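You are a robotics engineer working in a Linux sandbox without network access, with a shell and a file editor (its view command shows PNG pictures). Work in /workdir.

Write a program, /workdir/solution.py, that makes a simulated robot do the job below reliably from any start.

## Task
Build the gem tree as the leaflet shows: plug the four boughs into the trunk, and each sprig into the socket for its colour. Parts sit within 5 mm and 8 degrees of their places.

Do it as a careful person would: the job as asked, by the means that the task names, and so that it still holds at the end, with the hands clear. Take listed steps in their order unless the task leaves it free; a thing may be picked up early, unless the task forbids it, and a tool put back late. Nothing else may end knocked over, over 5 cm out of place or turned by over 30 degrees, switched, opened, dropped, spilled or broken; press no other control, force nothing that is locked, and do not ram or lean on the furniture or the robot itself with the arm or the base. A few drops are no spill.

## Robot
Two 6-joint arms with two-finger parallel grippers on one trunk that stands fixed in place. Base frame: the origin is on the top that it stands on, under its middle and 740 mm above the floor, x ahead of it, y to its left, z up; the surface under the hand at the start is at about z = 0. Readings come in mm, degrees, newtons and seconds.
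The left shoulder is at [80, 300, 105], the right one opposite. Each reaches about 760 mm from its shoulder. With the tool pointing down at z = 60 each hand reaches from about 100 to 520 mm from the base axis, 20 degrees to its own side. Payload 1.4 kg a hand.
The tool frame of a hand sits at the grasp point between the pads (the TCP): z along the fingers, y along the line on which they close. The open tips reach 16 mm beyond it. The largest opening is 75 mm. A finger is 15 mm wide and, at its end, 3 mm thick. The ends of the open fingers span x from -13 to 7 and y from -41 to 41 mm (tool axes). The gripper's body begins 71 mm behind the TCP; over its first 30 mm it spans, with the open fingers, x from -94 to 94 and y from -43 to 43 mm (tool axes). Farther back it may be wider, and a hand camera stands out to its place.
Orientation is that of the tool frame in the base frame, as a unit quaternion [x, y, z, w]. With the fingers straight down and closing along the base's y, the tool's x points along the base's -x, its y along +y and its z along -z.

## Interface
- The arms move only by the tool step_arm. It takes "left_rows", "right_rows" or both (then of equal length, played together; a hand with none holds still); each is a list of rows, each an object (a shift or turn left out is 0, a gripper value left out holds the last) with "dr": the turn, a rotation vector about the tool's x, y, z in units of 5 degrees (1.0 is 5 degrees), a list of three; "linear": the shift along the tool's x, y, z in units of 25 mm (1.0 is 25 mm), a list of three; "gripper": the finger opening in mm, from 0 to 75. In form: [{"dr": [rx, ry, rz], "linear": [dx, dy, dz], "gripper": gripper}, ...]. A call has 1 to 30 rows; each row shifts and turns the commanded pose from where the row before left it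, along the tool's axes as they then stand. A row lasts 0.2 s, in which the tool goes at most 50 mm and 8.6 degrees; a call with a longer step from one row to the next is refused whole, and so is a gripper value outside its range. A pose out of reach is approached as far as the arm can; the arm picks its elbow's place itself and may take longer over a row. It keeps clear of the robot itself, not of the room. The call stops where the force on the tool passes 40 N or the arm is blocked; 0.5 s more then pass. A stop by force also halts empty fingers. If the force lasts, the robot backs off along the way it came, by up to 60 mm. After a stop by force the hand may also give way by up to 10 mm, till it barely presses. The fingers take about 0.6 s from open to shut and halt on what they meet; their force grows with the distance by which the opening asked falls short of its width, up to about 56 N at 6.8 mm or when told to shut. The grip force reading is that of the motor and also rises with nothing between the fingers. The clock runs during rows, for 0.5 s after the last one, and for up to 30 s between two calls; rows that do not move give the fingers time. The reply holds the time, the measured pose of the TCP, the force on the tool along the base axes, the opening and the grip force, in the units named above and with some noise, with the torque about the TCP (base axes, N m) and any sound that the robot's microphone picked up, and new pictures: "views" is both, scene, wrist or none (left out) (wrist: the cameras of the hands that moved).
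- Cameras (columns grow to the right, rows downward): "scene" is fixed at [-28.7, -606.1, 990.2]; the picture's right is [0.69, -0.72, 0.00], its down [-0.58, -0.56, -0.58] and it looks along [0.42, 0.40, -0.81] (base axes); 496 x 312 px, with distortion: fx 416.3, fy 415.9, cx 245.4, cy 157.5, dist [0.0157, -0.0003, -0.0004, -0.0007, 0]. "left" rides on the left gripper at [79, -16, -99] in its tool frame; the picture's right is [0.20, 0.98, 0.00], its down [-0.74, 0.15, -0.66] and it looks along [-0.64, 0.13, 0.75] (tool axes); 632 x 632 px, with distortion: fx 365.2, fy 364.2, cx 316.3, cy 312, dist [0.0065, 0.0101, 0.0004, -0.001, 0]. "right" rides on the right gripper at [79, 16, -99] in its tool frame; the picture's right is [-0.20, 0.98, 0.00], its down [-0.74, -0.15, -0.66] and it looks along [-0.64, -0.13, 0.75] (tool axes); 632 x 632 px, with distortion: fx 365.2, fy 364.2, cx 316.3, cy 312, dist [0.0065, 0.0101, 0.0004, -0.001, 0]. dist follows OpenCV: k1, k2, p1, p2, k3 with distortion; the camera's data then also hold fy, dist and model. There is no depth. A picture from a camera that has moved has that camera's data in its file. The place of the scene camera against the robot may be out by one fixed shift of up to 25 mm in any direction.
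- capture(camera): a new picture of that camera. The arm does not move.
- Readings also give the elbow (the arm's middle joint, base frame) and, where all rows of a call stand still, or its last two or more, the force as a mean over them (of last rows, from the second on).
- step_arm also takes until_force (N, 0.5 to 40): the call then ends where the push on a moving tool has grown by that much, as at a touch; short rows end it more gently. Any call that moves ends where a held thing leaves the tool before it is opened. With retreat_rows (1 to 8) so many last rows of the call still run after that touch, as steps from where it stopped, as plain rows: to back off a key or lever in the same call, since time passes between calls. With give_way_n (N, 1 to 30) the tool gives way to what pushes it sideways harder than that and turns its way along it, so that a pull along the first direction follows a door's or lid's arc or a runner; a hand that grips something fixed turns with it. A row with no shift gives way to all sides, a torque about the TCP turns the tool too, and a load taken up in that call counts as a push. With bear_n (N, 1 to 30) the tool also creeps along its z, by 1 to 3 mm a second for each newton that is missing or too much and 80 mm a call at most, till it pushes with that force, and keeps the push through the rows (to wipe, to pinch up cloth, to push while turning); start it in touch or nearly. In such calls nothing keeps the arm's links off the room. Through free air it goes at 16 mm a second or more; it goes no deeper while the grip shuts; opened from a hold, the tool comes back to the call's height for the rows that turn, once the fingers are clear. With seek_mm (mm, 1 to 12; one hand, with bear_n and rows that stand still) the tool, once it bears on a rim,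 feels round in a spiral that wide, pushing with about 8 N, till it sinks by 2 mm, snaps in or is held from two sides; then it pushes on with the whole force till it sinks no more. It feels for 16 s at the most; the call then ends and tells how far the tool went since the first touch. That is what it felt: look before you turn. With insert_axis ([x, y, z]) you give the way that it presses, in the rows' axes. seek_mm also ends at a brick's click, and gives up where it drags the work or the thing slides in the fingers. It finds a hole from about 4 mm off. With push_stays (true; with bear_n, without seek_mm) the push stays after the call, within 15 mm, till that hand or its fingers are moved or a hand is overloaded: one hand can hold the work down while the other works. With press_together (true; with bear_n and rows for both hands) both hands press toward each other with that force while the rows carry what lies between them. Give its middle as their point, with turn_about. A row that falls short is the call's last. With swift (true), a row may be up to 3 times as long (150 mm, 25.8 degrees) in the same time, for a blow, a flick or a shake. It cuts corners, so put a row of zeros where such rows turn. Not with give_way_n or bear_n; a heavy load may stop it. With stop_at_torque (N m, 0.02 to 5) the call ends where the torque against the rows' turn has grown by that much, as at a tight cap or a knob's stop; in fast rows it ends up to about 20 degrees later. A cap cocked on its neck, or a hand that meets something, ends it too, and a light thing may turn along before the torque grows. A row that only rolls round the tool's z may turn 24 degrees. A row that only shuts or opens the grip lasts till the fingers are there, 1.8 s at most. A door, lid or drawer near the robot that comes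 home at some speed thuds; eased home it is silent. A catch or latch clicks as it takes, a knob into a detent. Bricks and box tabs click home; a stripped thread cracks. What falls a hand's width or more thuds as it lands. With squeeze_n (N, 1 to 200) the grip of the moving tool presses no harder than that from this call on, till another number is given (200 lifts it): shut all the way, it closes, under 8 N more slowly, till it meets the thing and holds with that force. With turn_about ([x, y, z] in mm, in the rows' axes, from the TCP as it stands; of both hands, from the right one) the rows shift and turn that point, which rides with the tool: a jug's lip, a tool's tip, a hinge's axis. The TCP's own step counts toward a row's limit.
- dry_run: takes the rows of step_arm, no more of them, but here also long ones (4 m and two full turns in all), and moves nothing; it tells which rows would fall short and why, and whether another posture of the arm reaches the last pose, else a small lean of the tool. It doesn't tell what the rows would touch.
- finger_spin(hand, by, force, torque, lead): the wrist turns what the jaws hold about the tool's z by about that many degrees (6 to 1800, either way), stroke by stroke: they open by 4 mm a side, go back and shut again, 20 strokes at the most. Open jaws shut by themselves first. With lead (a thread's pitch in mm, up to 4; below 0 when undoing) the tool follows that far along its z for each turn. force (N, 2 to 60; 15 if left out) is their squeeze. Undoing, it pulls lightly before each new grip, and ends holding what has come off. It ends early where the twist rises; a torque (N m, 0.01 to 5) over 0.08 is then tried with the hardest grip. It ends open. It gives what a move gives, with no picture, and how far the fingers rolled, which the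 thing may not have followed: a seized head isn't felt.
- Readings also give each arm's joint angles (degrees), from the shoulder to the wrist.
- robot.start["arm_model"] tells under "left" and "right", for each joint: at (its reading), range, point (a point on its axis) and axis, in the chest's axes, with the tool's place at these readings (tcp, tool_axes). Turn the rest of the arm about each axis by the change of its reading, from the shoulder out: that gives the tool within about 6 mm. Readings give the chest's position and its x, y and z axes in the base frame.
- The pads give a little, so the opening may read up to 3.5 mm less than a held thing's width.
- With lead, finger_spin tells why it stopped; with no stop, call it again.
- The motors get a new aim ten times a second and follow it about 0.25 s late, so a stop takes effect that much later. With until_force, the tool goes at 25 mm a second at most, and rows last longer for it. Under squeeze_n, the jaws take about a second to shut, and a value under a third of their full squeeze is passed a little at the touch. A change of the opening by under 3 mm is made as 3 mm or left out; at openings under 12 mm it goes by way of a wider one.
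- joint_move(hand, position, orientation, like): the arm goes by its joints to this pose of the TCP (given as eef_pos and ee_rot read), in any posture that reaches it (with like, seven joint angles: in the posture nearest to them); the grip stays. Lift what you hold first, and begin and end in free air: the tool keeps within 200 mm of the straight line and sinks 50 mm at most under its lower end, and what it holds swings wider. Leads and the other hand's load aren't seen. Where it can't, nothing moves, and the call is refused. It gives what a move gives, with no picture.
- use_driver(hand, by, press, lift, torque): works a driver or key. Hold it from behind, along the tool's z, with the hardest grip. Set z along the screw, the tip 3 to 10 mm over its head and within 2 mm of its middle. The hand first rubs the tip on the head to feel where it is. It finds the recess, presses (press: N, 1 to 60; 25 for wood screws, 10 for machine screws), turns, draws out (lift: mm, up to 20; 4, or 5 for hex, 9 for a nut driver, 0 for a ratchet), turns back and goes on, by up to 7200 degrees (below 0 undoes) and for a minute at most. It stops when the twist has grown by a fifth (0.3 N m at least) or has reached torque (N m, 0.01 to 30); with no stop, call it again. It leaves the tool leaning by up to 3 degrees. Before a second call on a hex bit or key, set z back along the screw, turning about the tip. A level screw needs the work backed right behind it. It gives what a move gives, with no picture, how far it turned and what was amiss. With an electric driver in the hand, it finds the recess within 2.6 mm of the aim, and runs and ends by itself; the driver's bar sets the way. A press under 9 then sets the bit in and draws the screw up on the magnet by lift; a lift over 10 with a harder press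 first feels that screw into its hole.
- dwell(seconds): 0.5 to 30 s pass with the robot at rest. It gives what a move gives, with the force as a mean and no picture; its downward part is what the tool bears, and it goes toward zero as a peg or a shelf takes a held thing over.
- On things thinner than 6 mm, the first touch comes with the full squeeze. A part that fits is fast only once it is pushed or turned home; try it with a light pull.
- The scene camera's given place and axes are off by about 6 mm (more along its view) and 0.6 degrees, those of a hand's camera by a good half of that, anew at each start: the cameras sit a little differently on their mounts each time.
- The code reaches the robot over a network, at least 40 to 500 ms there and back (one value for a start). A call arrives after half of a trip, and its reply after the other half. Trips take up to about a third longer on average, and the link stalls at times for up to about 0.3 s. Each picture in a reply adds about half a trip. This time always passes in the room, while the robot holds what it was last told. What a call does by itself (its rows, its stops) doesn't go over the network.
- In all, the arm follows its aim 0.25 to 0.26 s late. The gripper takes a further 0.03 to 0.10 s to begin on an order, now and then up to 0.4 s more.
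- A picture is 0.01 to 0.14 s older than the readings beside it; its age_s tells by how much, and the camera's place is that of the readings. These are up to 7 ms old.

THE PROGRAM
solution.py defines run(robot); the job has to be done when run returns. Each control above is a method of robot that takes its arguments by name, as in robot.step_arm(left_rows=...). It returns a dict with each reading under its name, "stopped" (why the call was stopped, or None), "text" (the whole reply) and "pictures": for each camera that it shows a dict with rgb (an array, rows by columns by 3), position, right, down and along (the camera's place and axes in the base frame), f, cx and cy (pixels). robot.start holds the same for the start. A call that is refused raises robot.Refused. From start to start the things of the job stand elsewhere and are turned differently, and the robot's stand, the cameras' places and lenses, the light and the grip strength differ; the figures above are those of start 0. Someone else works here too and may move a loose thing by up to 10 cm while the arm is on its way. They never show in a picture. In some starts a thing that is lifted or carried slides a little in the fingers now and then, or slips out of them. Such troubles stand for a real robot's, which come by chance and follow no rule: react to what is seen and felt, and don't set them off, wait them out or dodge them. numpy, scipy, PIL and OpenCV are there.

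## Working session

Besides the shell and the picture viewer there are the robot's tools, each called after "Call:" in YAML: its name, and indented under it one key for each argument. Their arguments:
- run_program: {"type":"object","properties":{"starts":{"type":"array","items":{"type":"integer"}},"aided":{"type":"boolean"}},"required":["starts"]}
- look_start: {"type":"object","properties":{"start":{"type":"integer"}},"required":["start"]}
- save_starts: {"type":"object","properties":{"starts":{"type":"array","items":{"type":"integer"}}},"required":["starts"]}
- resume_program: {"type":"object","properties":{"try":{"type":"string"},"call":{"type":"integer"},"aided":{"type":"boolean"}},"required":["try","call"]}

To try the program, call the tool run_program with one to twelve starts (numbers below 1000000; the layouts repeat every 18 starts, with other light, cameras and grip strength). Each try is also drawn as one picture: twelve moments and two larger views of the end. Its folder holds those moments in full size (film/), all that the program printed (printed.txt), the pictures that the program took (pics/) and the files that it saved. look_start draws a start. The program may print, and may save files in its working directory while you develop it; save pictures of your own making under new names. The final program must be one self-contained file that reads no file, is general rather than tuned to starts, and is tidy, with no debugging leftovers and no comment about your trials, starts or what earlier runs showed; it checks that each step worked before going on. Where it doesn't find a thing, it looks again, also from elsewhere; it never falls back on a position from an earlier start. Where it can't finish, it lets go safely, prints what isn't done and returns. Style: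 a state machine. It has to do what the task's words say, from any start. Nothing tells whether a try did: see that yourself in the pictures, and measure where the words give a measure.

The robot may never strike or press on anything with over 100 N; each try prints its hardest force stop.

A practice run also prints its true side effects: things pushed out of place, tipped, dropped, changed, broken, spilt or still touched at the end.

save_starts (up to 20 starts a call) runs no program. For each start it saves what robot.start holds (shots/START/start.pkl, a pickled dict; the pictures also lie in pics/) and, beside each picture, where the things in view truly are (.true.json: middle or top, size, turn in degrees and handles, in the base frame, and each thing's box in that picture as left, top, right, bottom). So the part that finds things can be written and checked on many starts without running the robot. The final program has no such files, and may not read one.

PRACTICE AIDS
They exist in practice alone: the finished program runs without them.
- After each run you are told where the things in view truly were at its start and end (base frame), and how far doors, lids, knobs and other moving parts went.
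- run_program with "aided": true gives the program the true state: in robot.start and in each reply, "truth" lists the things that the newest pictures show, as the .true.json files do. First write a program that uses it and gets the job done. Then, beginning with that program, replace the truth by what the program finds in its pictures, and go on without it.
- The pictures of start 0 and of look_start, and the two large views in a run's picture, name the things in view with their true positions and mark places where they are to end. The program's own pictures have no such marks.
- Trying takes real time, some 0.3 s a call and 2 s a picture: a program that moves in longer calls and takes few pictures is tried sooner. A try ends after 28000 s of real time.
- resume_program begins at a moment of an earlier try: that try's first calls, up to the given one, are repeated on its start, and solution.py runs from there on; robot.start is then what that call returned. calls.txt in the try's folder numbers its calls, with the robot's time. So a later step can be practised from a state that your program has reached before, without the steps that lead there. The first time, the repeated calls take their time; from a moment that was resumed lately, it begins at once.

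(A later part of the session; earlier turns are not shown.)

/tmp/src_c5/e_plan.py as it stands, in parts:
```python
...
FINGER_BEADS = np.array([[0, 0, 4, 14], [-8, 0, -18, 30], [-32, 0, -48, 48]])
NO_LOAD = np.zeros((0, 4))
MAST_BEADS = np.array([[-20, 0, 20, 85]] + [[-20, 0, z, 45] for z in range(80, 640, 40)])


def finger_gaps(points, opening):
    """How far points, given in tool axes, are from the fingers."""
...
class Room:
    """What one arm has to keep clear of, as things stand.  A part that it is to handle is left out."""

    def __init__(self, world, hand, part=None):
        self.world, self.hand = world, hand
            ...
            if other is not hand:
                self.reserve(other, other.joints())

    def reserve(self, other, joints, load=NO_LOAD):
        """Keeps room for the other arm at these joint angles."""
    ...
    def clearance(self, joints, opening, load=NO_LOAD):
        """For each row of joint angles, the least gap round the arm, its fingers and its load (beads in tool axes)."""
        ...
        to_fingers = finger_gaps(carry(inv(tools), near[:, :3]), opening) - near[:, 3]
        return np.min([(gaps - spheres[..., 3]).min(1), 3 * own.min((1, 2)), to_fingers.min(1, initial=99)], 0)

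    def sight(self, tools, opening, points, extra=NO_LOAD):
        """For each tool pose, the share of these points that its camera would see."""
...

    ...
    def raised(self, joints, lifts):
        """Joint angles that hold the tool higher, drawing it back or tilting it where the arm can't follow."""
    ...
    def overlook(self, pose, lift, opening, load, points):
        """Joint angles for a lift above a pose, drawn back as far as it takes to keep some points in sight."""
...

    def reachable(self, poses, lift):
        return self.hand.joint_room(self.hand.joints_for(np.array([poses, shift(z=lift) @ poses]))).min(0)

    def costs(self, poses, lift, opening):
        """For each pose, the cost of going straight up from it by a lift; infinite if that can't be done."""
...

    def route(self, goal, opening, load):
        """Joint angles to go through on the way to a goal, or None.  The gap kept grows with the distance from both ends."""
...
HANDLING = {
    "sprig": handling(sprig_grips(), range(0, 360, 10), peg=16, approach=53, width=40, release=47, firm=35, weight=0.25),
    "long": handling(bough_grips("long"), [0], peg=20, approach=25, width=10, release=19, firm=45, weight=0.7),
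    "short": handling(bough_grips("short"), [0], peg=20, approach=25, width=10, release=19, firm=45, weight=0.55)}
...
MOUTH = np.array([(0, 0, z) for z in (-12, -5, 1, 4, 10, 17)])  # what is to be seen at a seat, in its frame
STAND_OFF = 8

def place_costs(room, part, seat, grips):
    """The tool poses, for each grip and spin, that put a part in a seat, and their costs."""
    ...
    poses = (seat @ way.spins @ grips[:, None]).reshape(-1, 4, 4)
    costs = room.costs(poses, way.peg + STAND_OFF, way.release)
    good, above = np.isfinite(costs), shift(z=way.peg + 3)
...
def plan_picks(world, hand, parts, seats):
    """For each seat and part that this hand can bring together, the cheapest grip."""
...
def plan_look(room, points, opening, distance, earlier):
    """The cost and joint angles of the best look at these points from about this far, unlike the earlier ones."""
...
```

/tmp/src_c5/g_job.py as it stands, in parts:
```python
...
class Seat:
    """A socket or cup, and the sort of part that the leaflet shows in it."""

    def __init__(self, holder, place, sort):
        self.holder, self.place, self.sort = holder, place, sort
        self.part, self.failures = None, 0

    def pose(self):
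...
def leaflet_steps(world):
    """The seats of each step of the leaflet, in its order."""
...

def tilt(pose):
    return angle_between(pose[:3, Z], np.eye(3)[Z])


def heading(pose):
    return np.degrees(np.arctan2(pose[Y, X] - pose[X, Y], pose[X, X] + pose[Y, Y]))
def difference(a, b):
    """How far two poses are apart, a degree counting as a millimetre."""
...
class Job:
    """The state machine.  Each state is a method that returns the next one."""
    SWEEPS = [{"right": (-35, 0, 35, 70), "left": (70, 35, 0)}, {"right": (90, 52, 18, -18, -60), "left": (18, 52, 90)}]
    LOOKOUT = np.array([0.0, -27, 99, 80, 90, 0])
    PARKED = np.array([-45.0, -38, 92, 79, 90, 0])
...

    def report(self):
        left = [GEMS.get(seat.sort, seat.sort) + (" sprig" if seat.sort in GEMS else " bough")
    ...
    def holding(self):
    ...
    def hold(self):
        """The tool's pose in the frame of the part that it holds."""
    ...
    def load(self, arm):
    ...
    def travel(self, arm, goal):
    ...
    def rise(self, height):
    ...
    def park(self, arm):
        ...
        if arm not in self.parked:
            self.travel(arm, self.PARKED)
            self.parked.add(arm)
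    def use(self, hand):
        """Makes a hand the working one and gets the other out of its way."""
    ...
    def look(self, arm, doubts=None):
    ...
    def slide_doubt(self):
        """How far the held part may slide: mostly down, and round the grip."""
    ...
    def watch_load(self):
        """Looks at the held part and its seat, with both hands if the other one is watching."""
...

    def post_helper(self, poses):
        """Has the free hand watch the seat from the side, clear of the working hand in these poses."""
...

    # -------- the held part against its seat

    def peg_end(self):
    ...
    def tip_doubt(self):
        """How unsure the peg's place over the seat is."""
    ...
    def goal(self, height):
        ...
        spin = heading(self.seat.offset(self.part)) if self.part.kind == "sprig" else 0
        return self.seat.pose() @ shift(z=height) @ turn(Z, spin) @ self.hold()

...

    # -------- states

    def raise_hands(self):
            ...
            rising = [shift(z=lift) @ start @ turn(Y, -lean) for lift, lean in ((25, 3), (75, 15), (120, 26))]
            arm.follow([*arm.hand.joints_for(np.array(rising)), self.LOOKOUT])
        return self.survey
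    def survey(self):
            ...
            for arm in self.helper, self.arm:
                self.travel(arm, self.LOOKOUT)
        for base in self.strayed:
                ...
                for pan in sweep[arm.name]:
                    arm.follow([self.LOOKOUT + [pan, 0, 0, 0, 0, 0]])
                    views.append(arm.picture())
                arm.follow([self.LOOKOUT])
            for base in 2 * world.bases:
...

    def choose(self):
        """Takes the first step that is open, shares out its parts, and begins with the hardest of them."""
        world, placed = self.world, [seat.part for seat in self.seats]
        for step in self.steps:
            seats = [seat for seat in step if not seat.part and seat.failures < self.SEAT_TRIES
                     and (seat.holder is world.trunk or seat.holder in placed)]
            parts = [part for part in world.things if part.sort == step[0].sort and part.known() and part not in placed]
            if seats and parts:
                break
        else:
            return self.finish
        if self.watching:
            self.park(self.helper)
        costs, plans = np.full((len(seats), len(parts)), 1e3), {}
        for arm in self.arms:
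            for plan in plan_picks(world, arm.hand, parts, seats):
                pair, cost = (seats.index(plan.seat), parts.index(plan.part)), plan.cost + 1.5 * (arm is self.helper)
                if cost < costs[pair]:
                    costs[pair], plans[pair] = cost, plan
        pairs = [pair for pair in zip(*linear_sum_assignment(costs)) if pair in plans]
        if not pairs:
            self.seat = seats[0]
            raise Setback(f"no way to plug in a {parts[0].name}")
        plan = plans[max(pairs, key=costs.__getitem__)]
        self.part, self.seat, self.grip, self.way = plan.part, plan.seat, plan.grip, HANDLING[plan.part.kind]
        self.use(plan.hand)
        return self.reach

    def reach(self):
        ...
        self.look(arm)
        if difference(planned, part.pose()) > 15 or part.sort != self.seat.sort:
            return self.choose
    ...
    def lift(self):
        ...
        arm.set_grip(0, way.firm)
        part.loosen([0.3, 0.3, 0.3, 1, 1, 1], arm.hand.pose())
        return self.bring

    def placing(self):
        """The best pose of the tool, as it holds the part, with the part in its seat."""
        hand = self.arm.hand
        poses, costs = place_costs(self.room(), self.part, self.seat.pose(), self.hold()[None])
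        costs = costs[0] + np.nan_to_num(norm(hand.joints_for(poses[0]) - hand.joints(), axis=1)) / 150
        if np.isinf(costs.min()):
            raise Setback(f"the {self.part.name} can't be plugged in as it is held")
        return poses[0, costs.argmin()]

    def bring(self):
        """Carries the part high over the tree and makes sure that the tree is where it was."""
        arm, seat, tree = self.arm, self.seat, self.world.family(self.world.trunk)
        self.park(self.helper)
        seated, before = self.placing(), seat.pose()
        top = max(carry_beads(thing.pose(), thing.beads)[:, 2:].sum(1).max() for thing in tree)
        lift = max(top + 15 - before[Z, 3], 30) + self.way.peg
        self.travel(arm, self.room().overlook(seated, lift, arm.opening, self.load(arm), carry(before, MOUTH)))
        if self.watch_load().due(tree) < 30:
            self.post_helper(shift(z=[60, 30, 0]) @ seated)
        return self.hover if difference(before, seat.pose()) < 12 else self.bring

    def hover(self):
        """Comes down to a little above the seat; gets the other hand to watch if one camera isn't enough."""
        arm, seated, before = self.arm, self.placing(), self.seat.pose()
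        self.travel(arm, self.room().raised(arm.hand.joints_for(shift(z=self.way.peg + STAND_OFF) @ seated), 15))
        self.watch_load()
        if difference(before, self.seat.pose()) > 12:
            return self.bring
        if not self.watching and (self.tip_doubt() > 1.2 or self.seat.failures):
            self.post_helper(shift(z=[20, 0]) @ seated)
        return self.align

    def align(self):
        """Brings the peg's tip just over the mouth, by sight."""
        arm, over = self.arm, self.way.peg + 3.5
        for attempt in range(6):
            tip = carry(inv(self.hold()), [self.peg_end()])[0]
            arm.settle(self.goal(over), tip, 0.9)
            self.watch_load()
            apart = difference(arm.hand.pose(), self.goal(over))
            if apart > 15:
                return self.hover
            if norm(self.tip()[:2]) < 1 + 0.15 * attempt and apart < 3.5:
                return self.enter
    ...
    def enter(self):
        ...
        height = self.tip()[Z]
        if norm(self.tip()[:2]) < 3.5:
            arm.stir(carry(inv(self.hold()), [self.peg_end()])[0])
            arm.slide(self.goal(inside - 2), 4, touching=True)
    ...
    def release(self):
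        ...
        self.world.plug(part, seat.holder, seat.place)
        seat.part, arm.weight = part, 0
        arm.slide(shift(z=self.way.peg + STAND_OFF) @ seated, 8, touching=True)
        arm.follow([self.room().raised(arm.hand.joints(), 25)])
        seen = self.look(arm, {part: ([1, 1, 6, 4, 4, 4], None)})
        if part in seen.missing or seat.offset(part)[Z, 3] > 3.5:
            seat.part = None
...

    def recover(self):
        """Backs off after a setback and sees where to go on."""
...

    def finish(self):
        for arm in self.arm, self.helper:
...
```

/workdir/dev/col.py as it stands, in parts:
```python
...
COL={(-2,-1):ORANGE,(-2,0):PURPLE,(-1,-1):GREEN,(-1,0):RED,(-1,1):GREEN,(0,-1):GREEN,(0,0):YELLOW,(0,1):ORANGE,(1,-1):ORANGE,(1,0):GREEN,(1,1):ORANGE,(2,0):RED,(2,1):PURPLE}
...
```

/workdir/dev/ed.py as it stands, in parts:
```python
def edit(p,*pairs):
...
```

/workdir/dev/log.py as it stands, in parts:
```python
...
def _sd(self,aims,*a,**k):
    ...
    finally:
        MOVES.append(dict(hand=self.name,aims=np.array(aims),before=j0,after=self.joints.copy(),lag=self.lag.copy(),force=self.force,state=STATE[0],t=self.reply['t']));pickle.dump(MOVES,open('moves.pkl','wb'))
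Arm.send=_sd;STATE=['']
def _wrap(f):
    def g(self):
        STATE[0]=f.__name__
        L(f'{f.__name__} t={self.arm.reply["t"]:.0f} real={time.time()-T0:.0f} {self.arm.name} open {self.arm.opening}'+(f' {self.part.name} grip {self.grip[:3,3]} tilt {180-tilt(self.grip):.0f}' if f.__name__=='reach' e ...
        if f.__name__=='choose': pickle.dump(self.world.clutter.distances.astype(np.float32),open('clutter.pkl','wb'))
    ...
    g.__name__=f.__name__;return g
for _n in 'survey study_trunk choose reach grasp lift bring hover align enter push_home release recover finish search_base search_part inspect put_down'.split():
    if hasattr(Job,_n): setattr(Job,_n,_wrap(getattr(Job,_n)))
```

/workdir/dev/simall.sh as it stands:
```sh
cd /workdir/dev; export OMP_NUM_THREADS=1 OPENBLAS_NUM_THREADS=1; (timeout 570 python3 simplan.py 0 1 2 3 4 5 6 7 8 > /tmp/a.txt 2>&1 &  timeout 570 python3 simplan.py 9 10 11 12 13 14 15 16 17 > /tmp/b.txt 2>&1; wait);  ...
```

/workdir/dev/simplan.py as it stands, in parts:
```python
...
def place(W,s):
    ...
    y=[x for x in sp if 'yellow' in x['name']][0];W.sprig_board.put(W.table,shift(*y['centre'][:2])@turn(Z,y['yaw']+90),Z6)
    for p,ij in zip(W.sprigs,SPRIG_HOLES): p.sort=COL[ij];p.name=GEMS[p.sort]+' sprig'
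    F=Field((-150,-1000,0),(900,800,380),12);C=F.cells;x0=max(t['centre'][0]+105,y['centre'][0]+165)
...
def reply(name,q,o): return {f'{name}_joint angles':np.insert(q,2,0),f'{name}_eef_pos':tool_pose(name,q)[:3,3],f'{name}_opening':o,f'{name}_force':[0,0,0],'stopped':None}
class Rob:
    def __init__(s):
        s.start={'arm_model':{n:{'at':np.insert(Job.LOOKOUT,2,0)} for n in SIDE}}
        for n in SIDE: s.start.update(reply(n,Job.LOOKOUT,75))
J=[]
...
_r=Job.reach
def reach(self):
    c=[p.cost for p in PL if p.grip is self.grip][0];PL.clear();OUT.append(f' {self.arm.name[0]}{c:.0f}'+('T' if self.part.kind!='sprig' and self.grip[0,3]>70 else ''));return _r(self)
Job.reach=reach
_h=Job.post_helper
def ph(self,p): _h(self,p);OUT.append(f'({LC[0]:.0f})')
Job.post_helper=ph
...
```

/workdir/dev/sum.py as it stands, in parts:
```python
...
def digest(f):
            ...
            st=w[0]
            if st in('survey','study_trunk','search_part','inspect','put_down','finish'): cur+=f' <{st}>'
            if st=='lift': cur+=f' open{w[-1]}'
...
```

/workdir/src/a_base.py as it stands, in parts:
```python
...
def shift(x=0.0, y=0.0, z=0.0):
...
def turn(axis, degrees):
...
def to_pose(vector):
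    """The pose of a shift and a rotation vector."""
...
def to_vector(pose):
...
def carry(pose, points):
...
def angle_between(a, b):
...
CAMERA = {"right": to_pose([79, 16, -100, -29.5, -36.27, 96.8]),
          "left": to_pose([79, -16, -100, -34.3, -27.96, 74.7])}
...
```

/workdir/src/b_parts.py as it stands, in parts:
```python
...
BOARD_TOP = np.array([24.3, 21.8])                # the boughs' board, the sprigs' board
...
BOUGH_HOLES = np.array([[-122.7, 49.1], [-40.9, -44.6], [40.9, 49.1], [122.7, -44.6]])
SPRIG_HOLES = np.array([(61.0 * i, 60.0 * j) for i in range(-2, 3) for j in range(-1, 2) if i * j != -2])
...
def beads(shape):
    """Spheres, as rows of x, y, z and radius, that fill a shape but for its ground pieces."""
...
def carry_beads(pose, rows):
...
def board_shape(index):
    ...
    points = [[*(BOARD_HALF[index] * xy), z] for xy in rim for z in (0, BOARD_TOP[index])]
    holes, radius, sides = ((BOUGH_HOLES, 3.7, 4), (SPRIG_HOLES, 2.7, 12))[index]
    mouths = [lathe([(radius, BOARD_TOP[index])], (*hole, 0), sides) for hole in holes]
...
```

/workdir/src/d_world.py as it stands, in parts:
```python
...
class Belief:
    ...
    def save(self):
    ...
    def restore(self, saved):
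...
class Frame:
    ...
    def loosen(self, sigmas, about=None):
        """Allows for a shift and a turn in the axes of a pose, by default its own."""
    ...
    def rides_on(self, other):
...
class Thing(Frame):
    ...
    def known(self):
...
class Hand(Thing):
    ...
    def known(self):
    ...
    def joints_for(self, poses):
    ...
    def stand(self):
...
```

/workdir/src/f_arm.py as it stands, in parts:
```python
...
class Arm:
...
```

```bash
cd /workdir && cat > /tmp/e2.py <<'E'
import sys;sys.path.insert(0,'/workdir/dev')
from ed import edit
edit('src/b_parts.py',("(BOUGH_HOLES, 3.7, 4), (SPRIG_HOLES, 2.7, 12)","(BOUGH_HOLES, 3.8, 4), (SPRIG_HOLES, 2.8, 12)"))
edit('src/e_plan.py',
("NO_LOAD = np.zeros((0, 4))\n","NO_LOAD = np.zeros((0, 4))\nLOOKOUT = np.array([0.0, -27, 99, 80, 90, 0])\nPARKED = np.array([-45.0, -38, 92, 79, 90, 0])\nLEANS = to_pose([[0, 0, 0, x, y, 0] for x, y in ((0, 0), (2, 0), (-2, 0), (0, 2), (0, -2))])\n"),
('''    """What one arm has to keep clear of, as things stand.  A part that it is to handle is left out."""
''','''    """What one arm has to keep clear of, as things stand.
    For a plan to handle a part, that part is left out and the other arm is taken to be parked."""
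'''),
("self.reserve(other, other.joints())","self.reserve(other, PARKED if part else other.joints())"),
("3 * own.min((1, 2))","2 * (own.min((1, 2)) - 6)"),
('''    def sight(self''','''    def fits(self, part, pose):
        """Whether there is room for a part in this pose."""
        own = carry_beads(pose, part.beads)
        to_beads = (cdist(own[:, :3], self.beads[:, :3]) - self.beads[:, 3]).min(1)
        return (np.minimum(to_beads, self.world.clutter(own[:, :3])) - own[:, 3]).min() > 5

    def sight(self'''),
(("    def costs(self","    def route"),
'''    def costs(self, poses, lift, opening, least_gap=0):
        """For each pose, the cost of going straight up from it by a lift; infinite if that can't be done.
        Dear are narrow gaps, joints near their limits, and poses like those in which something went wrong."""
        room, costs = self.reachable(poses, lift), np.full(len(poses), np.inf)
        good = np.flatnonzero(room > 1)
        if len(good):
            poses = poses[good]
            joints = self.hand.joints_for(shift(z=[0, lift / 2, lift])[:, None] @ poses)
            gaps = np.array([self.clearance(rows, opening) for rows in [*joints, self.raised(joints[-1], 25)]]).min(0)
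            strain = 3 * np.exp(-room[good] / 4) + 0.5 * np.sum(((joints[0, :, 4:] - [90, 0]) / [45, 100]) ** 2, 1)
            strain += 2 * np.sum(self.reachable(poses @ LEANS[1:, None], lift) < 1, 0)
            for mishap in self.hand.mishaps:
                apart = to_vector(inv(mishap) @ poses) / [60, 60, 60, 20, 20, 20]
                strain += 3 * np.exp(-np.sum(apart ** 2, 1))
            costs[good] = np.where(gaps > least_gap, 10 * np.exp(-gaps / 4) + np.exp(-gaps / 20) + strain, np.inf)
        return costs

'''),
("def place_costs(room, part, seat, grips):","def place_costs(room, part, seat, grips, least_gap=0):"),
("room.costs(poses, way.peg + STAND_OFF, way.release)","room.costs(poses, way.peg + STAND_OFF, way.release, least_gap)"))
edit('src/g_job.py',
('''    """A socket or cup, and the sort of part that the leaflet shows in it."""

    def __init__(self, holder, place, sort):
        self.holder, self.place, self.sort = holder, place, sort
        self.part, self.failures = None, 0
''','''    """A socket or cup with the sort of part that the leaflet shows in it, or a board's hole."""

    def __init__(self, holder, place, sort=None):
        self.holder, self.place, self.sort = holder, place, sort
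        self.part, self.failures, self.onward = None, 0, 0
'''),
('''def tilt(pose):
    return angle_between(pose[:3, Z], np.eye(3)[Z])


''',''),
(("    LOOKOUT = np","    def report"),
'''    SEAT_TRIES = 16
    SETBACKS = 80
    DEAR = 16
    HOPELESS = 1000.0

    def __init__(self, robot):
        self.world = World()
        self.arms = [Arm(robot, hand) for hand in self.world.hands.values()]
        self.arm, self.helper = self.arms
        self.steps = leaflet_steps(self.world)
        self.seats = sum(self.steps, [])
        self.part = self.target = self.seat = self.grip = self.way = None
        self.watching, self.lean = False, np.eye(4)
        self.parked, self.strayed, self.setbacks, self.tries = set(), list(self.world.bases), 0, 0

    def run(self):
        state = self.raise_hands
        while state and self.setbacks < self.SETBACKS + self.SEAT_TRIES:
            try:
                state = state()
            except Setback as setback:
                print(f"{state.__name__}: {setback}")
                self.setbacks += 1
                state = self.recover
        self.report()

'''),
("self.travel(arm, self.PARKED)","self.travel(arm, PARKED)"),
(("    def post_helper","    # -------- the held part"),
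'''    def post_helper(self, seated, lifts):
        """Has the free hand watch the seat from the side, clear of the working hand at these lifts over a pose."""
        arm, helper = self.arm, self.helper
        room = Room(self.world, helper.hand)
        for joints in self.room().raised(arm.hand.joints_for(seated), np.array(lifts)):
            room.reserve(arm.hand, joints, self.load(arm))
        eye = (seated @ CAMERA[arm.name])[:3, 3]
        cost, joints = plan_look(room, carry(self.seat.pose(), MOUTH), helper.opening, 200, [eye])
        if cost < 14:
            self.travel(helper, joints)
            self.watching = True
            self.look(helper, self.slide_doubt())

'''),
("@ turn(Z, spin) @ self.hold()","@ turn(Z, spin) @ self.lean @ self.hold()"),
('''    # -------- states
''','''    def placing(self):
        """The best pose of the tool, as it holds the part, with the part in its seat; None if there is none.
        The peg's play allows for a slight lean, which is noted."""
        hand, leans = self.arm.hand, shift(*self.peg_end()) @ LEANS @ shift(*-self.peg_end())
        poses, costs = place_costs(self.room(), self.part, self.seat.pose(), leans @ self.hold(), -4)
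        costs += np.nan_to_num(norm(hand.joints_for(poses) - hand.joints(), axis=-1)) / 150
        costs[1:] += 6
        best = np.unravel_index(costs.argmin(), costs.shape)
        self.lean = leans[best[0]]
        return poses[best] if np.isfinite(costs[best]) else None

    # -------- planning

    def plans(self, parts, seats):
        return [plan for arm in self.arms for plan in plan_picks(self.world, arm.hand, parts, seats)]

    def spare_seats(self):
        """The holes in which the part could wait, each with the cost of taking it on from there to its target."""
        world, part = self.world, self.part
        board, holes, headings = ((world.sprig_board, np.insert(SPRIG_HOLES, 2, BOARD_TOP[1], 1), [0]) if part.kind == "sprig"
                                  else (world.bough_board, np.insert(BOUGH_HOLES, 2, BOARD_TOP[0], 1), [0, 90, 180, 270]))
        room = Room(world, self.arm.hand, part)
        spares = [Seat(board, shift(*hole) @ turn(Z, angle)) for hole in holes for angle in headings]
        spares = [spare for spare in spares if room.fits(part, spare.pose())]
        was, belief = (part.parent, part.anchor, part.plugged), world.belief.save()
        for spare in spares:
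            world.plug(part, board, spare.place)
            spare.onward = min([plan.cost for plan in self.plans([part], [self.target])] + [self.HOPELESS])
        part.parent, part.anchor, part.plugged = was
        world.belief.restore(belief)
        return spares

    def adopt(self, plan):
        self.seat, self.grip = plan.seat, plan.grip
        self.use(plan.hand)
        return self.reach

    # -------- states
'''),
("np.array(rising)), self.LOOKOUT])","np.array(rising)), LOOKOUT])"),
("self.travel(arm, self.LOOKOUT)","self.travel(arm, LOOKOUT)"),
("arm.follow([self.LOOKOUT + [pan","arm.follow([LOOKOUT + [pan"),
("arm.follow([self.LOOKOUT])","arm.follow([LOOKOUT])"),
(("    def choose","    def reach"),
'''    def choose(self):
        """Takes the first step that is open, shares out its parts, and begins with the hardest of them."""
        world, placed = self.world, [seat.part for seat in self.seats]
        for step in self.steps:
            seats = [seat for seat in step if not seat.part and seat.failures < self.SEAT_TRIES
                     and (seat.holder is world.trunk or seat.holder in placed)]
            parts = [part for part in world.things if part.sort == step[0].sort and part.known() and part not in placed]
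            if seats and parts and self.setbacks < self.SETBACKS:
                break
        else:
            return self.finish
        costs, plans = np.full((len(seats), len(parts)), self.HOPELESS), {}
        for plan in self.plans(parts, seats):
            pair, cost = (seats.index(plan.seat), parts.index(plan.part)), plan.cost + 1.5 * (plan.hand is not self.arm.hand)
            if cost < costs[pair]:
                costs[pair], plans[pair] = cost, plan
        pairs = list(zip(*linear_sum_assignment(costs)))
        pair = max([pair for pair in pairs if costs[pair] < self.DEAR] or pairs, key=costs.__getitem__)
        self.target, self.part, self.way = seats[pair[0]], parts[pair[1]], HANDLING[parts[0].kind]
        offers = [(costs[pair], plans.get(pair))]
        if costs[pair] > self.DEAR:
            offers += [(plan.cost + plan.seat.onward, plan) for plan in self.plans([self.part], self.spare_seats())]
        plan = min(offers, key=lambda offer: offer[0])[1]
        if plan is None:
            raise Setback(f"no way to plug in a {self.part.name}")
        return self.adopt(plan)

'''),
("or part.sort != self.seat.sort:","or part.sort != self.target.sort:"),
('''        part.loosen([0.3, 0.3, 0.3, 1, 1, 1], arm.hand.pose())
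        return self.bring
''','''        part.loosen([0.3, 0.3, 0.3, 1, 1, 1], arm.hand.pose())
        self.tries = 0
        return self.bring
'''),
(("    def placing(self):\n        \"\"\"The best pose of the tool, as it holds the part, with the part in its seat.\"","    def align"),
'''    def bring(self):
        """Carries the part high over its seat and makes sure that the seat is where it was."""
        arm, seat = self.arm, self.seat
        self.park(self.helper)
        seated, before = self.placing(), seat.pose()
        if seated is None:
            return self.put_back
        group = self.world.family(next(base for base in self.world.bases if seat.holder.rides_on(base)))
        top = max(carry_beads(thing.pose(), thing.beads)[:, 2:].sum(1).max(initial=0) for thing in group)
        lift = max(top + 15 - before[Z, 3], 30) + self.way.peg
        self.travel(arm, self.room().overlook(seated, lift, arm.opening, self.load(arm), carry(before, MOUTH)))
        if self.watch_load().due(group) < 30:
            self.post_helper(seated, [0, 30, 60])
        if difference(before, seat.pose()) > 12:
            raise Setback(f"the {seat.holder.name} has moved")
        return self.hover

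    def hover(self):
        """Comes down to a little above the seat; gets the other hand to watch if one camera isn't enough."""
        arm, seated, before = self.arm, self.placing(), self.seat.pose()
        if seated is None:
            raise Setback(f"the {self.part.name} can't be plugged in as it is held")
        self.travel(arm, self.room().raised(arm.hand.joints_for(shift(z=self.way.peg + STAND_OFF) @ seated), 15))
        self.watch_load()
        if difference(before, self.seat.pose()) > 12:
            raise Setback(f"the {self.seat.holder.name} has moved")
        if not self.watching and (self.tip_doubt() > 1.2 or self.tries > 1):
            self.post_helper(seated, [0, 20, 45])
        return self.align

'''),
('''            if apart > 15:
                return self.hover
''','''            if apart > 15:
                break
'''),
("        if norm(self.tip()[:2]) < 3.5:\n","        if norm(self.tip()[:2]) < (2 if self.seat.sort else 4):\n"),
('''        seat.part, arm.weight = part, 0
''','''        seat.part, arm.weight = part, 0
        if seat is self.target:
            for hand in self.world.hands.values():
                hand.mishaps.clear()
'''),
(("    def recover","    def finish"),
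'''    def put_back(self):
        """Picks a hole for the held part, so that it can be taken anew."""
        self.target.failures += 1
        spares = self.spare_seats()
        room = Room(self.world, self.arm.hand, self.part)
        costs = [place_costs(room, self.part, spare.pose(), self.hold()[None])[1].min() + spare.onward for spare in spares]
        if np.isinf(min(costs, default=np.inf)) or self.target.failures > self.SEAT_TRIES + 4:
            return None
        self.seat = spares[np.argmin(costs)]
        return self.bring

    def recover(self):
        """Backs off after a setback and sees where to go on."""
        arm = self.arm
        if self.target and not self.strayed:
            self.target.failures += 1
            arm.hand.mishaps.append(arm.hand.pose())
        self.tries += 1
        if self.holding():
            arm.set_grip(0, self.way.firm)
            if abs(arm.opening - self.way.width) > 5:
                self.part.parent, arm.weight = None, 0
        if self.holding():
            tip = self.tip()
            if tip[Z] < STAND_OFF and norm(tip[:2]) < 15:
                self.rise(STAND_OFF + 2 - tip[Z])
        elif self.part:
            arm.set_grip(self.way.release)
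            if self.room().clearance(arm.hand.joints()[None], arm.opening)[0] < 10:
                self.rise(self.way.peg + STAND_OFF)
        if self.strayed:
            return self.survey
        if not self.holding():
            return self.choose
        if self.tries % 5 == 0:
            return self.put_back
        return self.hover if norm(self.tip()) < 40 and self.placing() is not None else self.bring

'''))
edit('dev/log.py',("{180-tilt(self.grip):.0f}","{180-angle_between(self.grip[:3,2],np.eye(3)[2]):.0f} {\"\" if self.seat.sort else \"SPARE\"}"),("inspect put_down'","inspect put_back lay_down'"),("lag=self.lag.copy()","lag=self.lag.state.copy(),text=self.reply['text'] if self.reply['stopped'] or 'short' in self.reply['text'] else ''"))
edit('dev/simplan.py',("zip(W.sprigs,SPRIG_HOLES): p.sort=COL[ij]","zip(W.sprigs,SPRIG_HOLES): p.sort=COL[tuple(np.rint(ij/60).astype(int))]"),("np.insert(Job.LOOKOUT,2,0)","np.insert(LOOKOUT,2,0)"),("reply(n,Job.LOOKOUT,75)","reply(n,LOOKOUT,75)"),
 ("def ph(self,p): _h(self,p)","def ph(self,*p): _h(self,*p)"),("else ''));return _r(self)","else '')+('' if self.seat.sort else 'S'));return _r(self)"))
E
python3 /tmp/e2.py && sed -i "s/'put_down'/'put_back','lay_down'/; s/tilt (\\\\d+)',l);cur=f'{m\[1\]}/tilt (\\\\d+)',l);cur=('SPARE ' if 'SPARE' in l else '')+f'{m[1]}/" dev/sum.py && ./build.sh && sh dev/simall.sh
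```

```text
1859 solution.py
0  r11 r6 r5(5) r2 r2 r2 r2 r2 r6 r6 r2 r2 r1 r2 r5 r3 r1 39
1  r7(3) r6 r5(4) r2 r2 r2 r2 r2 r5 r3 r2 r1 r1 r1 l3 r4(5) r1 41
2  r12 r6 r5(5) r2 l2 l3 l2 l2 l6 r3 r4 l2 r1 l2 r8 l3 l2 45
3  r6 r8TS l2 r5(3) r2 r3 r3 r2 r2 l6 r4 r3 r3 r1 r1 r9 l3 l1 49
4  r6T r10TS l2 r5 r2 l2 r2 l2 l3 l6 r3 r4 l1 r2 r2 r9 l3 l2 48
5  r7 r6(5) r7 r3 r2 r2 r2 r2 r6 r3 r2 r2 r1 r2 r3 r3 r1 37
6  r10 r5(6) r3 r3 r2 r2 r2 r2 r6 r2 r2 r1 r1 r2 r7 r3 r1 32
7  r8 r6 r6(3) r2 l3 l3 l2 l2 l6 r3 l3 l3 l2 l1 r7 l3 l1 48
8  r6 r10TS(10) r3 r4 r3 l2 r2 l2 r2 r6 l3 l2 l2 l1 l1 l7 r3 {reach: no free way for the right arm} r3 r1 69
9  r7(4) r6 r4 r2 l2 r2 r2 r2 r6 l3 l3 l3 r2 r3 r8 r3 r1 43
10  r7(6) r4 r3 r3 r3 r2 r2 r2 l4 r2 r2 r1 r1 r2 r7 r3 r1 35
11  r12 r4 r4 r2 r2 r2 r2 r2 r6 r3 r5 r3 r1 r2 r3 r3 r1 33
12  r3 r6S r7 r5 r2 l2 r2 l2 l2 r4 l5 l2 l2 l1 l1 l11 l3 l1 48
13  r11(4) r6 r4 r2 l2 r2 r2 r2 r6 l3 l5 l3 l2 l1 r5 r3 r1 48
14  r11(4) r6 r4 r3 r2 r2 r2 r2 r7 l3 l3 r2 r2 r2 r4 r3 r1 42
15  r7(4) r6 r5(4) r2 r2 r2 r2 r2 r6 r5 r2 r2 r2 r1 r5 r5 r1 44
16  r6 r6 r4 r2 r3 r2 r2 r2 r7 r3 r3 r3 r2 r2 r3 r3 r1 46
17  r6 r6 r4 r3 r2 r2 r2 r1 r6 r3 r4 r3 r2 r2 r7 r3 r1 47
```

```bash
cd /workdir && python3 - <<'E'
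import sys;sys.path.insert(0,'/workdir/dev')
from ed import edit
edit('src/e_plan.py',("            strain += 2 * np.sum(self.reachable","            strain += (norm(poses[:, :2, 3] - self.hand.foot.anchor[:2, 3], axis=1) / 450) ** 4\n            strain += 2 * np.sum(self.reachable"),
("Dear are narrow gaps, joints near their limits, and poses like those in which something went wrong.","Dear are narrow gaps, joints near their limits, a long reach, and poses in which something went wrong."))
edit('src/g_job.py',("plan.cost + 1.5 * (plan.hand","plan.cost + 0.7 * (plan.hand"),("DEAR = 16","DEAR = 17"))
E
echo "Job.SETBACKS=20" > dev/few.py; ./build.sh dev/log.py dev/few.py; (while true; do free -m | awk '/Mem/{print $3}' >> /tmp/mem.txt; ps aux | grep -c "pytho[n]" >> /tmp/np.txt; sleep 3; done) > /dev/null 2>&1 & echo started
```

```text
1915 solution.py
started
```

Call:
run_program:
  starts: [39,40,44,48,38,49,36,37,41,42]

```text
start 39: the simulator could not run this start; take another

start 40: the program did not end by itself; ended at 41 s after 18 calls; force stops 0; side effects: none; picture: runs/017_start40/film.png
truly, at the start (base frame, mm): copper trunk on its stone middle [399.0, -33.0, 100.0], turned -106.0 degrees; long copper bough middle [181.0, -266.0, 36.0], turned -97.0 degrees; long copper bough middle [344.0, -287.0, 36.0], turned -97.0 degrees; short copper bough middle [262.0, -278.0, 37.0], turned 83.0 degrees; short copper bough middle [425.0, -299.0, 37.0], turned 83.0 degrees; yellow citrine sprig middle [328.0, 223.0, 36.0], turned -93.0 degrees; purple amethyst sprig middle [207.0, 228.0, 36.0], turned -93.0 degrees; green aventurine sprig middle [389.0, 220.0, 36.0], turned -93.0 degrees; green aventurine sprig middle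 [265.0, 166.0, 36.0], turned -93.0 degrees; purple amethyst sprig middle [453.0, 278.0, 36.0], turned -93.0 degrees; green aventurine sprig middle [270.0, 286.0, 36.0], turned -93.0 degrees; green aventurine sprig middle [326.0, 163.0, 36.0], turned -93.0 degrees; red garnet sprig middle [450.0, 218.0, 36.0], turned -93.0 degrees; orange carnelian sprig middle [204.0, 168.0, 36.0], turned -93.0 degrees; orange carnelian sprig middle [392.0, 280.0, 36.0], turned -93.0 degrees; red garnet sprig middle [268.0, 226.0, 36.0], turned -93.0 degrees
truly, at the end (base frame, mm): copper trunk on its stone middle [399.0, -33.0, 100.0], turned -106.0 degrees; long copper bough middle [344.0, -287.0, 36.0], turned -97.0 degrees; short copper bough middle [262.0, -278.0, 37.0], turned 83.0 degrees; short copper bough middle [425.0, -299.0, 37.0], turned 83.0 degrees; yellow citrine sprig middle [328.0, 223.0, 36.0], turned -93.0 degrees; purple amethyst sprig middle [207.0, 228.0, 36.0], turned -93.0 degrees; green aventurine sprig middle [389.0, 220.0, 36.0], turned -93.0 degrees; green aventurine sprig middle [265.0, 166.0, 36.0], turned -93.0 degrees; purple amethyst sprig middle [453.0, 278.0, 36.0], turned -93.0 degrees; green aventurine sprig middle [270.0, 286.0, 36.0], turned -93.0 degrees; green aventurine sprig middle [326.0, 163.0, 36.0], turned -93.0 degrees; red garnet sprig middle [450.0, 218.0, 36.0], turned -93.0 degrees; orange carnelian sprig middle [204.0, 168.0, 36.0], turned -93.0 degrees; orange carnelian sprig middle [392.0, 280.0, 36.0], turned -93.0 degrees; red garnet sprig middle [268.0, 226.0, 36.0], turned -93.0 degrees; orange carnelian sprig middle [331.0, 283.0, 36.0], turned -93.0 degrees

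start 44: the simulator could not run this start; take another

start 48: the simulator could not run this start; take another

start 38: the simulator could not run this start; take another

start 49: the simulator could not run this start; take another

start 36: the simulator could not run this start; take another

start 37: the simulator could not run this start; take another

start 41: the simulator could not run this start; take another

start 42: the program ran to its end; ended at 1402 s after 568 calls; force stops 0; side effects: none; picture: runs/017_start42/film.png
truly, at the start (base frame, mm): copper trunk on its stone middle [260.0, -440.0, 100.0], turned -69.0 degrees; long copper bough middle [171.0, -707.0, 36.0], turned -74.0 degrees; short copper bough middle [250.0, -686.0, 37.0], turned 106.0 degrees; yellow citrine sprig middle [219.0, -136.0, 36.0], turned -104.0 degrees; purple amethyst sprig middle [100.0, -107.0, 36.0], turned -104.0 degrees; green aventurine sprig middle [278.0, -151.0, 36.0], turned -104.0 degrees; green aventurine sprig middle [145.0, -180.0, 36.0], turned -104.0 degrees; purple amethyst sprig middle [352.0, -107.0, 36.0], turned -104.0 degrees; green aventurine sprig middle [174.0, -63.0, 36.0], turned -104.0 degrees; green aventurine sprig middle [204.0, -194.0, 36.0], turned -104.0 degrees; red garnet sprig middle [337.0, -165.0, 36.0], turned -104.0 degrees; orange carnelian sprig middle [292.0, -92.0, 36.0], turned -104.0 degrees; red garnet sprig middle [159.0, -122.0, 36.0], turned -104.0 degrees; orange carnelian sprig middle [233.0, -78.0, 36.0], turned -104.0 degrees; orange carnelian sprig middle [264.0, -209.0, 36.0], turned -104.0 degrees; black idle roller middle [283.0, 330.0, 70.0], turned -90.0 degrees
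truly, at the end (base frame, mm): copper trunk on its stone middle [290.0, -350.0, 100.0], turned -73.0 degrees; long copper bough middle [266.0, -278.0, 110.0], turned 107.0 degrees; long copper bough middle [309.0, -418.0, 110.0], turned -73.0 degrees; short copper bough middle [226.0, -367.0, 153.0], turned -163.0 degrees; short copper bough middle [349.0, -329.0, 153.0], turned 17.0 degrees; yellow citrine sprig middle [287.0, -348.0, 215.0], turned -153.0 degrees; purple amethyst sprig middle [324.0, -467.0, 146.0], turned 67.0 degrees; green aventurine sprig middle [234.0, -282.0, 157.0], turned -143.0 degrees; green aventurine sprig middle [295.0, -263.0, 157.0], turned 175.0 degrees; purple amethyst sprig middle [251.0, -229.0, 146.0], turned -103.0 degrees; green aventurine sprig middle [341.0, -414.0, 157.0], turned 127.0 degrees; green aventurine sprig middle [280.0, -433.0, 157.0], turned -94.0 degrees; red garnet sprig middle [390.0, -316.0, 191.0], turned -93.0 degrees; orange carnelian sprig middle [357.0, -359.0, 202.0], turned -164.0 degrees; orange carnelian sprig middle [338.0, -300.0, 202.0], turned -172.0 degrees; red garnet sprig middle [185.0, -379.0, 191.0], turned -124.0 degrees
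enter: the orange sprig stands on the rim
enter: the orange sprig stands on the rim
push_home: the orange sprig didn't go home
The gem tree is built.
```

```bash
cd /workdir; paste /tmp/mem.txt /tmp/np.txt | head -70 | tr '\n' ';' | tr '\t' '/'; echo; sort -n /tmp/mem.txt | tail -2; ps -eo pid,pgid,rss,etime,args | grep -v "ps -eo" | tail -12 | cut -c1-170; ls runs | tail -5; python3 dev/sum.py 17 | cut -c1-300
```

```text
352/1;350/1;350/1;350/1;350/1;350/1;643/17;738/17;855/21;1436/33;1463/33;1852/38;1977/41;2176/41;2555/41;2869/41;3289/41;3382/41;3598/41;3685/41;3760/41;3909/41;3631/38;3818/38;3771/37;3654/37;3815/37;3678/37;3732/37;3699/37;3763/37;3839/37;3783/37;3823/37;3924/37;3735/37;3810/37;3865/37;3822/37;3909/37;3965/37;3269/13;729/5;729/5;729/5;729/5;735/5;742/5;766/5;753/5;753/5;764/5;766/5;753/5;754/5;770/5;771/5;772/5;773/5;773/5;774/5;768/5;770/5;772/5;772/5;774/5;775/5;775/5;778/5;780/5;
3924
3965
17509     0     0       49:47 [kworker/u8:2-ext4-rsv-conversion]
22958     0     0       41:20 [kworker/0:2-cgroup_pidlist_destroy]
26064     0     0       36:24 [kworker/1:2-cgroup_pidlist_destroy]
26243     0     0       36:09 [kworker/0:1-cgroup_pidlist_destroy]
28272     0     0       30:42 [kworker/1:0-cgroup_pidlist_destroy]
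31301     0     0       00:21 [kworker/0:0-virtio_vsock]
31327     0     0       00:21 [kworker/1:1-virtio_vsock]
31411  4816  3420       00:02 sleep 3
31416   451  3420       00:00 bash /dev/fd/3
31417 31417  2868       00:00 bash /dev/fd/3
31428 31417  3324       00:00 tail -12
31429 31417  3360       00:00 cut -c1-170
017_start41
017_start42
017_start44
017_start48
017_start49
017_start36
 <survey>
017_start37
 <survey>
017_start38
 <survey>
017_start39
 <survey>
017_start40
 <survey>
017_start41
 <survey>
017_start42
 <survey> <study_trunk>
89 r long [ 53.8 -33.7  38.5] 24° open9.6 h15r:0.24 h16l:0.20 a a p19r[0. 0.2 -19.9] p20l[-0. 0.4 -20. ] REL[-0.5 -0.1 -19.7]
168 r long [ 53.2 -30.3  38.5] 24° open9.6 h27r:0.18 [28l all0.64] h28l:0.14 a [30l all0.64] a p31r[-0.1 0.8 -19.9] [32l all0.61] p32l[-0.1 0.7 -19.9] REL[-0.3 0.4 -19.8]
269 r short [ 37.6 -29.1  39.5] 36° open9.6 [37 MOVED short bough 6] h38r:0.19 a p40r[-0.2 0.5 -19.4] REL[-0.2 0.3 -19.5]
343 r short [ 39.6 -31.9  39.7] 30° open9.9 h46r:0.25 a p48r[-0.6 0.3 -19.7] REL[-0.3 -0. -19.8]
400 r green  18° open41.2 h54r:0.60 a p56r[-0.1 -0.2 -15.6] REL[0.1 -0.1 -16. ]
460 r green  30° open40.3 h62r:0.63 a p64r[-0.1 0.2 -15.7] REL[-0. -0.3 -15.9]
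524 r green  30° open40.6 h70r:0.63 a p72r[0.8 -0.1 -15.5] REL[0. 0.1 -16. ]
580 r green  18° open40.6 h78r:0.59 a p80r[-0. -0.6 -15.3] REL[-0.1 -0. -16. ]
638 r purple  24° open40.6 h86r:0.60 a p88r[-0. -0.2 -16.3] REL[-0.2 -0.1 -16. ]
694 r purple  18° open40.6 h94r:0.58 a p96r[-0.6 0.3 -16.3] REL[0.1 -0.2 -16. ]
754 r orange  36° open40.6 h102r:0.65 a e104r[-1.4 2.9 -0.2] !!the orange sprig stands on the rim!! h105r:0.96 a a e108r[-1.3 2.3 0.6] !!the orange sprig stands on the rim!! h109r:1.10 h110l:0.39 a a p113r[-0.5 0. -16.2] p114l[-0.5 0.3 -16.3] REL[0.2 0.2 -15.9]
877 r orange  30° open41.2 h120r:0.62 a p122r[-0.3 0.4 -15.1] REL[0. -0.1 -16. ]
949 r orange  30° open40.6 h128r:0.62 a p130r[0.3 0.9 -14.9] REL[0.1 0. -16. ]
SPARE 888 l orange  54° open40.3 h136l:0.72 a e138l[-0.8 0.7 -1.7] stir [-0.8 0.7 -0.9] -> [ 0.4 -2.1 -7.8] p139l[-0.1 -0.3 -16.1] REL[-0.1 0.1 -15.9]
1022 r orange  36° open40.9 [143 MOVED orange sprig 7] h145r:0.92 a p147r[1.7 -1.7 -14. ] p148r[1.9 -2.2 -14.4] !!the orange sprig didn't go home!! h149r:2.54 [150 MOVED orange sprig 6] h150l:0.25 a a p153r[-0.3 -0.1 -16.2] p154l[-0.2 -0.2 -16.2] REL[-0.1 -0.1 -15.9]
1212 r red  36° open41.2 h160r:0.65 a p162r[1. 0.1 -15.7] REL[-0.2 0.1 -15.9]
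1285 r red  24° open40.6 h168r:0.60 a p170r[-1.1 -0. -15.2] REL[-0. 0. -16.]
1341 r yellow  30° open40.6 h176r:0.61 a p178r[-0.6 -0.9 -14.9] REL[0.1 0.2 -15.9] <finish>
017_start44
 <survey>
017_start48
 <survey>
017_start49
 <survey>
```

```bash
cd /workdir && ps -o pid,pgid,lstart,args -g 4816 2>/dev/null; ps -eo pid,pgid,lstart,args | awk '$2==4816' | cut -c1-150; grep -l "^4816$" /tmp/bash_jobs.*/*/pid; grep -A62 "^reach t=754" runs/017_start42/log.txt | cut -c1-190 | tail -52
```

```text
  PID  PGID                  STARTED COMMAND
 4823  4816 Fri Jan  1 05:44:18 2027 bash /dev/fd/3
31530  4816 Fri Jan  1 06:51:33 2027 sleep 3
   pic 101r all 0.96/549 part 0.92/58 holder 0.97/67 tip [-1.   1.7 35. ] rot [-0.5  1.   0. ] slid [ 1.7  0.4  1.8  0.8 -1.1 -0.4] doubt 0.71
hover t=791 real=1322 right open 40.0
   pic 102r all 0.95/560 part 0.97/57 holder 0.96/86 tip [ 0.8 -1.3 22.7] rot [0.3 0.3 0. ] slid [ 1.6  0.2  2.   0.6 -0.8 -0.1] doubt 0.65
align t=794 real=1326 right open 40.0
     slide miss [ 0.7 -0.4  0.6] F [ 0.3 -0.6  0.5]
     slide miss [-0.1 -0.3  1.8] F [ 0.1  0.4 -1.4]
     slide miss [ 0.2 -0.2  0.4] F [-0.6 -0.9 -0.8]
   pic 103r all 0.94/607 part 0.88/50 holder 0.90/150 tip [ 0.2 -0.3  3. ] rot [ 0.  -0.1  0. ] slid [ 1.5  0.1  2.2  0.3 -0.8 -0.3] doubt 0.71
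enter t=801 real=1332 right open 40.0
     slide miss [-0.2  1.3 -7.5] F [ 0.  -1.3  4. ]
   pic 104r all 0.82/581 part 0.89/49 holder 0.46/153 tip [-1.4  2.9 -0.2] rot [-1.5  1.6 -0. ] slid [ 1.4  0.1  2.4  0.2 -0.6 -0.2] doubt 0.78
  SETBACK the orange sprig stands on the rim
recover t=805 real=1338 right open 40.0
     slide miss [-2.1  1.5  0.4] F [-0.1  0.  -1.5]
hover t=809 real=1346 right open 40.0
   pic 105r all 0.85/648 part 0.91/50 holder 0.56/140 tip [-0.6  1.4 22.1] rot [-0.1  0.1 -0. ] slid [ 1.6  0.1  1.8  0.1 -0.2  0.1] doubt 0.96
align t=814 real=1351 right open 40.0
     slide miss [ 0.4 -0.6  0.2] F [-0.6  0.1  1. ]
     slide miss [ 0.5 -0.5  0.2] F [ 0.5 -0.2  1. ]
     slide miss [0.5 0.3 0.9] F [ 0.  -0.3 -0.1]
     slide miss [0.3 0.5 0.5] F [-0.4 -1.  -0.5]
   pic 106r all 0.85/733 part 0.93/36 holder 0.66/198 tip [1.2 0.1 2.9] rot [ 0.2  0.  -0. ] slid [ 1.5  0.   2.   0.2 -0.2  0.1] doubt 0.98
     slide miss [0.7 0.7 0.5] F [-0.3  0.1 -0.2]
     slide miss [-0.5  1.3  1.1] F [-0.5 -0.8 -0.7]
     slide miss [-0.4  0.5  0.8] F [-0.1  0.   0.3]
   pic 107r all 0.88/728 part 0.96/39 holder 0.75/200 tip [-0.2  0.5  3. ] rot [-0.   0.1  0. ] slid [1.4 0.  2.3 0.2 0.1 0.1] doubt 0.99
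enter t=828 real=1365 right open 40.0
     slide miss [-0.3  0.7 -8.3] F [-2.6  0.   5. ]
   pic 108r all 0.74/753 part 0.94/36 holder 0.26/202 tip [-1.3  2.3  0.6] rot [-0.5  2.4 -0. ] slid [1.2 0.1 2.4 0.3 0.3 0.1] doubt 1.01
  SETBACK the orange sprig stands on the rim
recover t=832 real=1371 right open 40.0
     slide miss [-0.9  0.7 -0.5] F [ 0.1  0.2 -2.2]
hover t=836 real=1379 right open 40.0
   pic 109r all 0.97/552 part 0.96/56 holder 0.94/124 tip [-1.2 -2.2 21.6] rot [ 0.5 -0.2 -0. ] slid [1.6 0.1 1.5 0.4 0.1 0.4] doubt 1.10
   pic 110l all 0.90/369 part 0.84/14 holder 0.90/63 tip [-1.2 -1.6 21.2] rot [ 0.6 -0.4  0. ] slid [ 1.9  0.2  0.8  0.4 -0.1  0.4] doubt 0.39
align t=842 real=1394 right open 40.0
     slide miss [ 0.9  1.  -0.7] F [1.  0.4 0.5]
     slide miss [ 0.3  0.2 -0.6] F [-0.3  0.7 -0.7]
   pic 111r all 0.96/622 part 0.96/52 holder 0.91/188 tip [0.2 0.4 3.9] rot [-0.1  0.2 -0. ] slid [ 1.9  0.2  1.1  0.4 -0.1  0.5] doubt 0.48
   pic 112l all 0.92/375 part 0.90/15 holder 0.89/65 tip [0.1 0.7 3.7] rot [-0.2  0.2 -0. ] slid [ 2.   0.2  0.8  0.4 -0.   0.5] doubt 0.33
enter t=858 real=1401 right open 40.0
     slide miss [ 0.1 -0.7 -0.3] F [ 0.1 -1.1  0.3]
push_home t=862 real=1404 right open 40.0
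     slide miss [-0.7 -0.2 -0.4] F [ 1.3 -0.2  0.6]
     slide miss [-0.2  0.6 -3.3] F [-0.2  1.   2.9]
   pic 113r all 0.81/730 part 0.90/19 holder 0.63/292 tip [ -0.5   0.  -16.2] rot [-0.9 -0.3  0. ] slid [ 1.7  0.3  0.6  0.5 -0.1  0.3] doubt 0.73
   pic 114l all 0.89/362 part 0.82/5 holder 0.86/58 tip [ -0.5   0.3 -16.3] rot [-1.  -0.3 -0. ] slid [1.8 0.3 0.3 0.6 0.  0.4] doubt 0.64
release t=866 real=1420 right open 40.0
     slide miss [-1.2  0.7  0.4] F [-0.4 -1.1 -1.2]
   pic 115r all 0.95/412 part 0.95/20 holder 0.86/73 tip [  0.2   0.2 -15.9] rot [-0.1 -0.   0. ]
choose t=877 real=1427 right open 46.8
reach t=877 real=1433 right open 46.8 orange sprig grip [ 0.  0. 32.] tilt 30 
```

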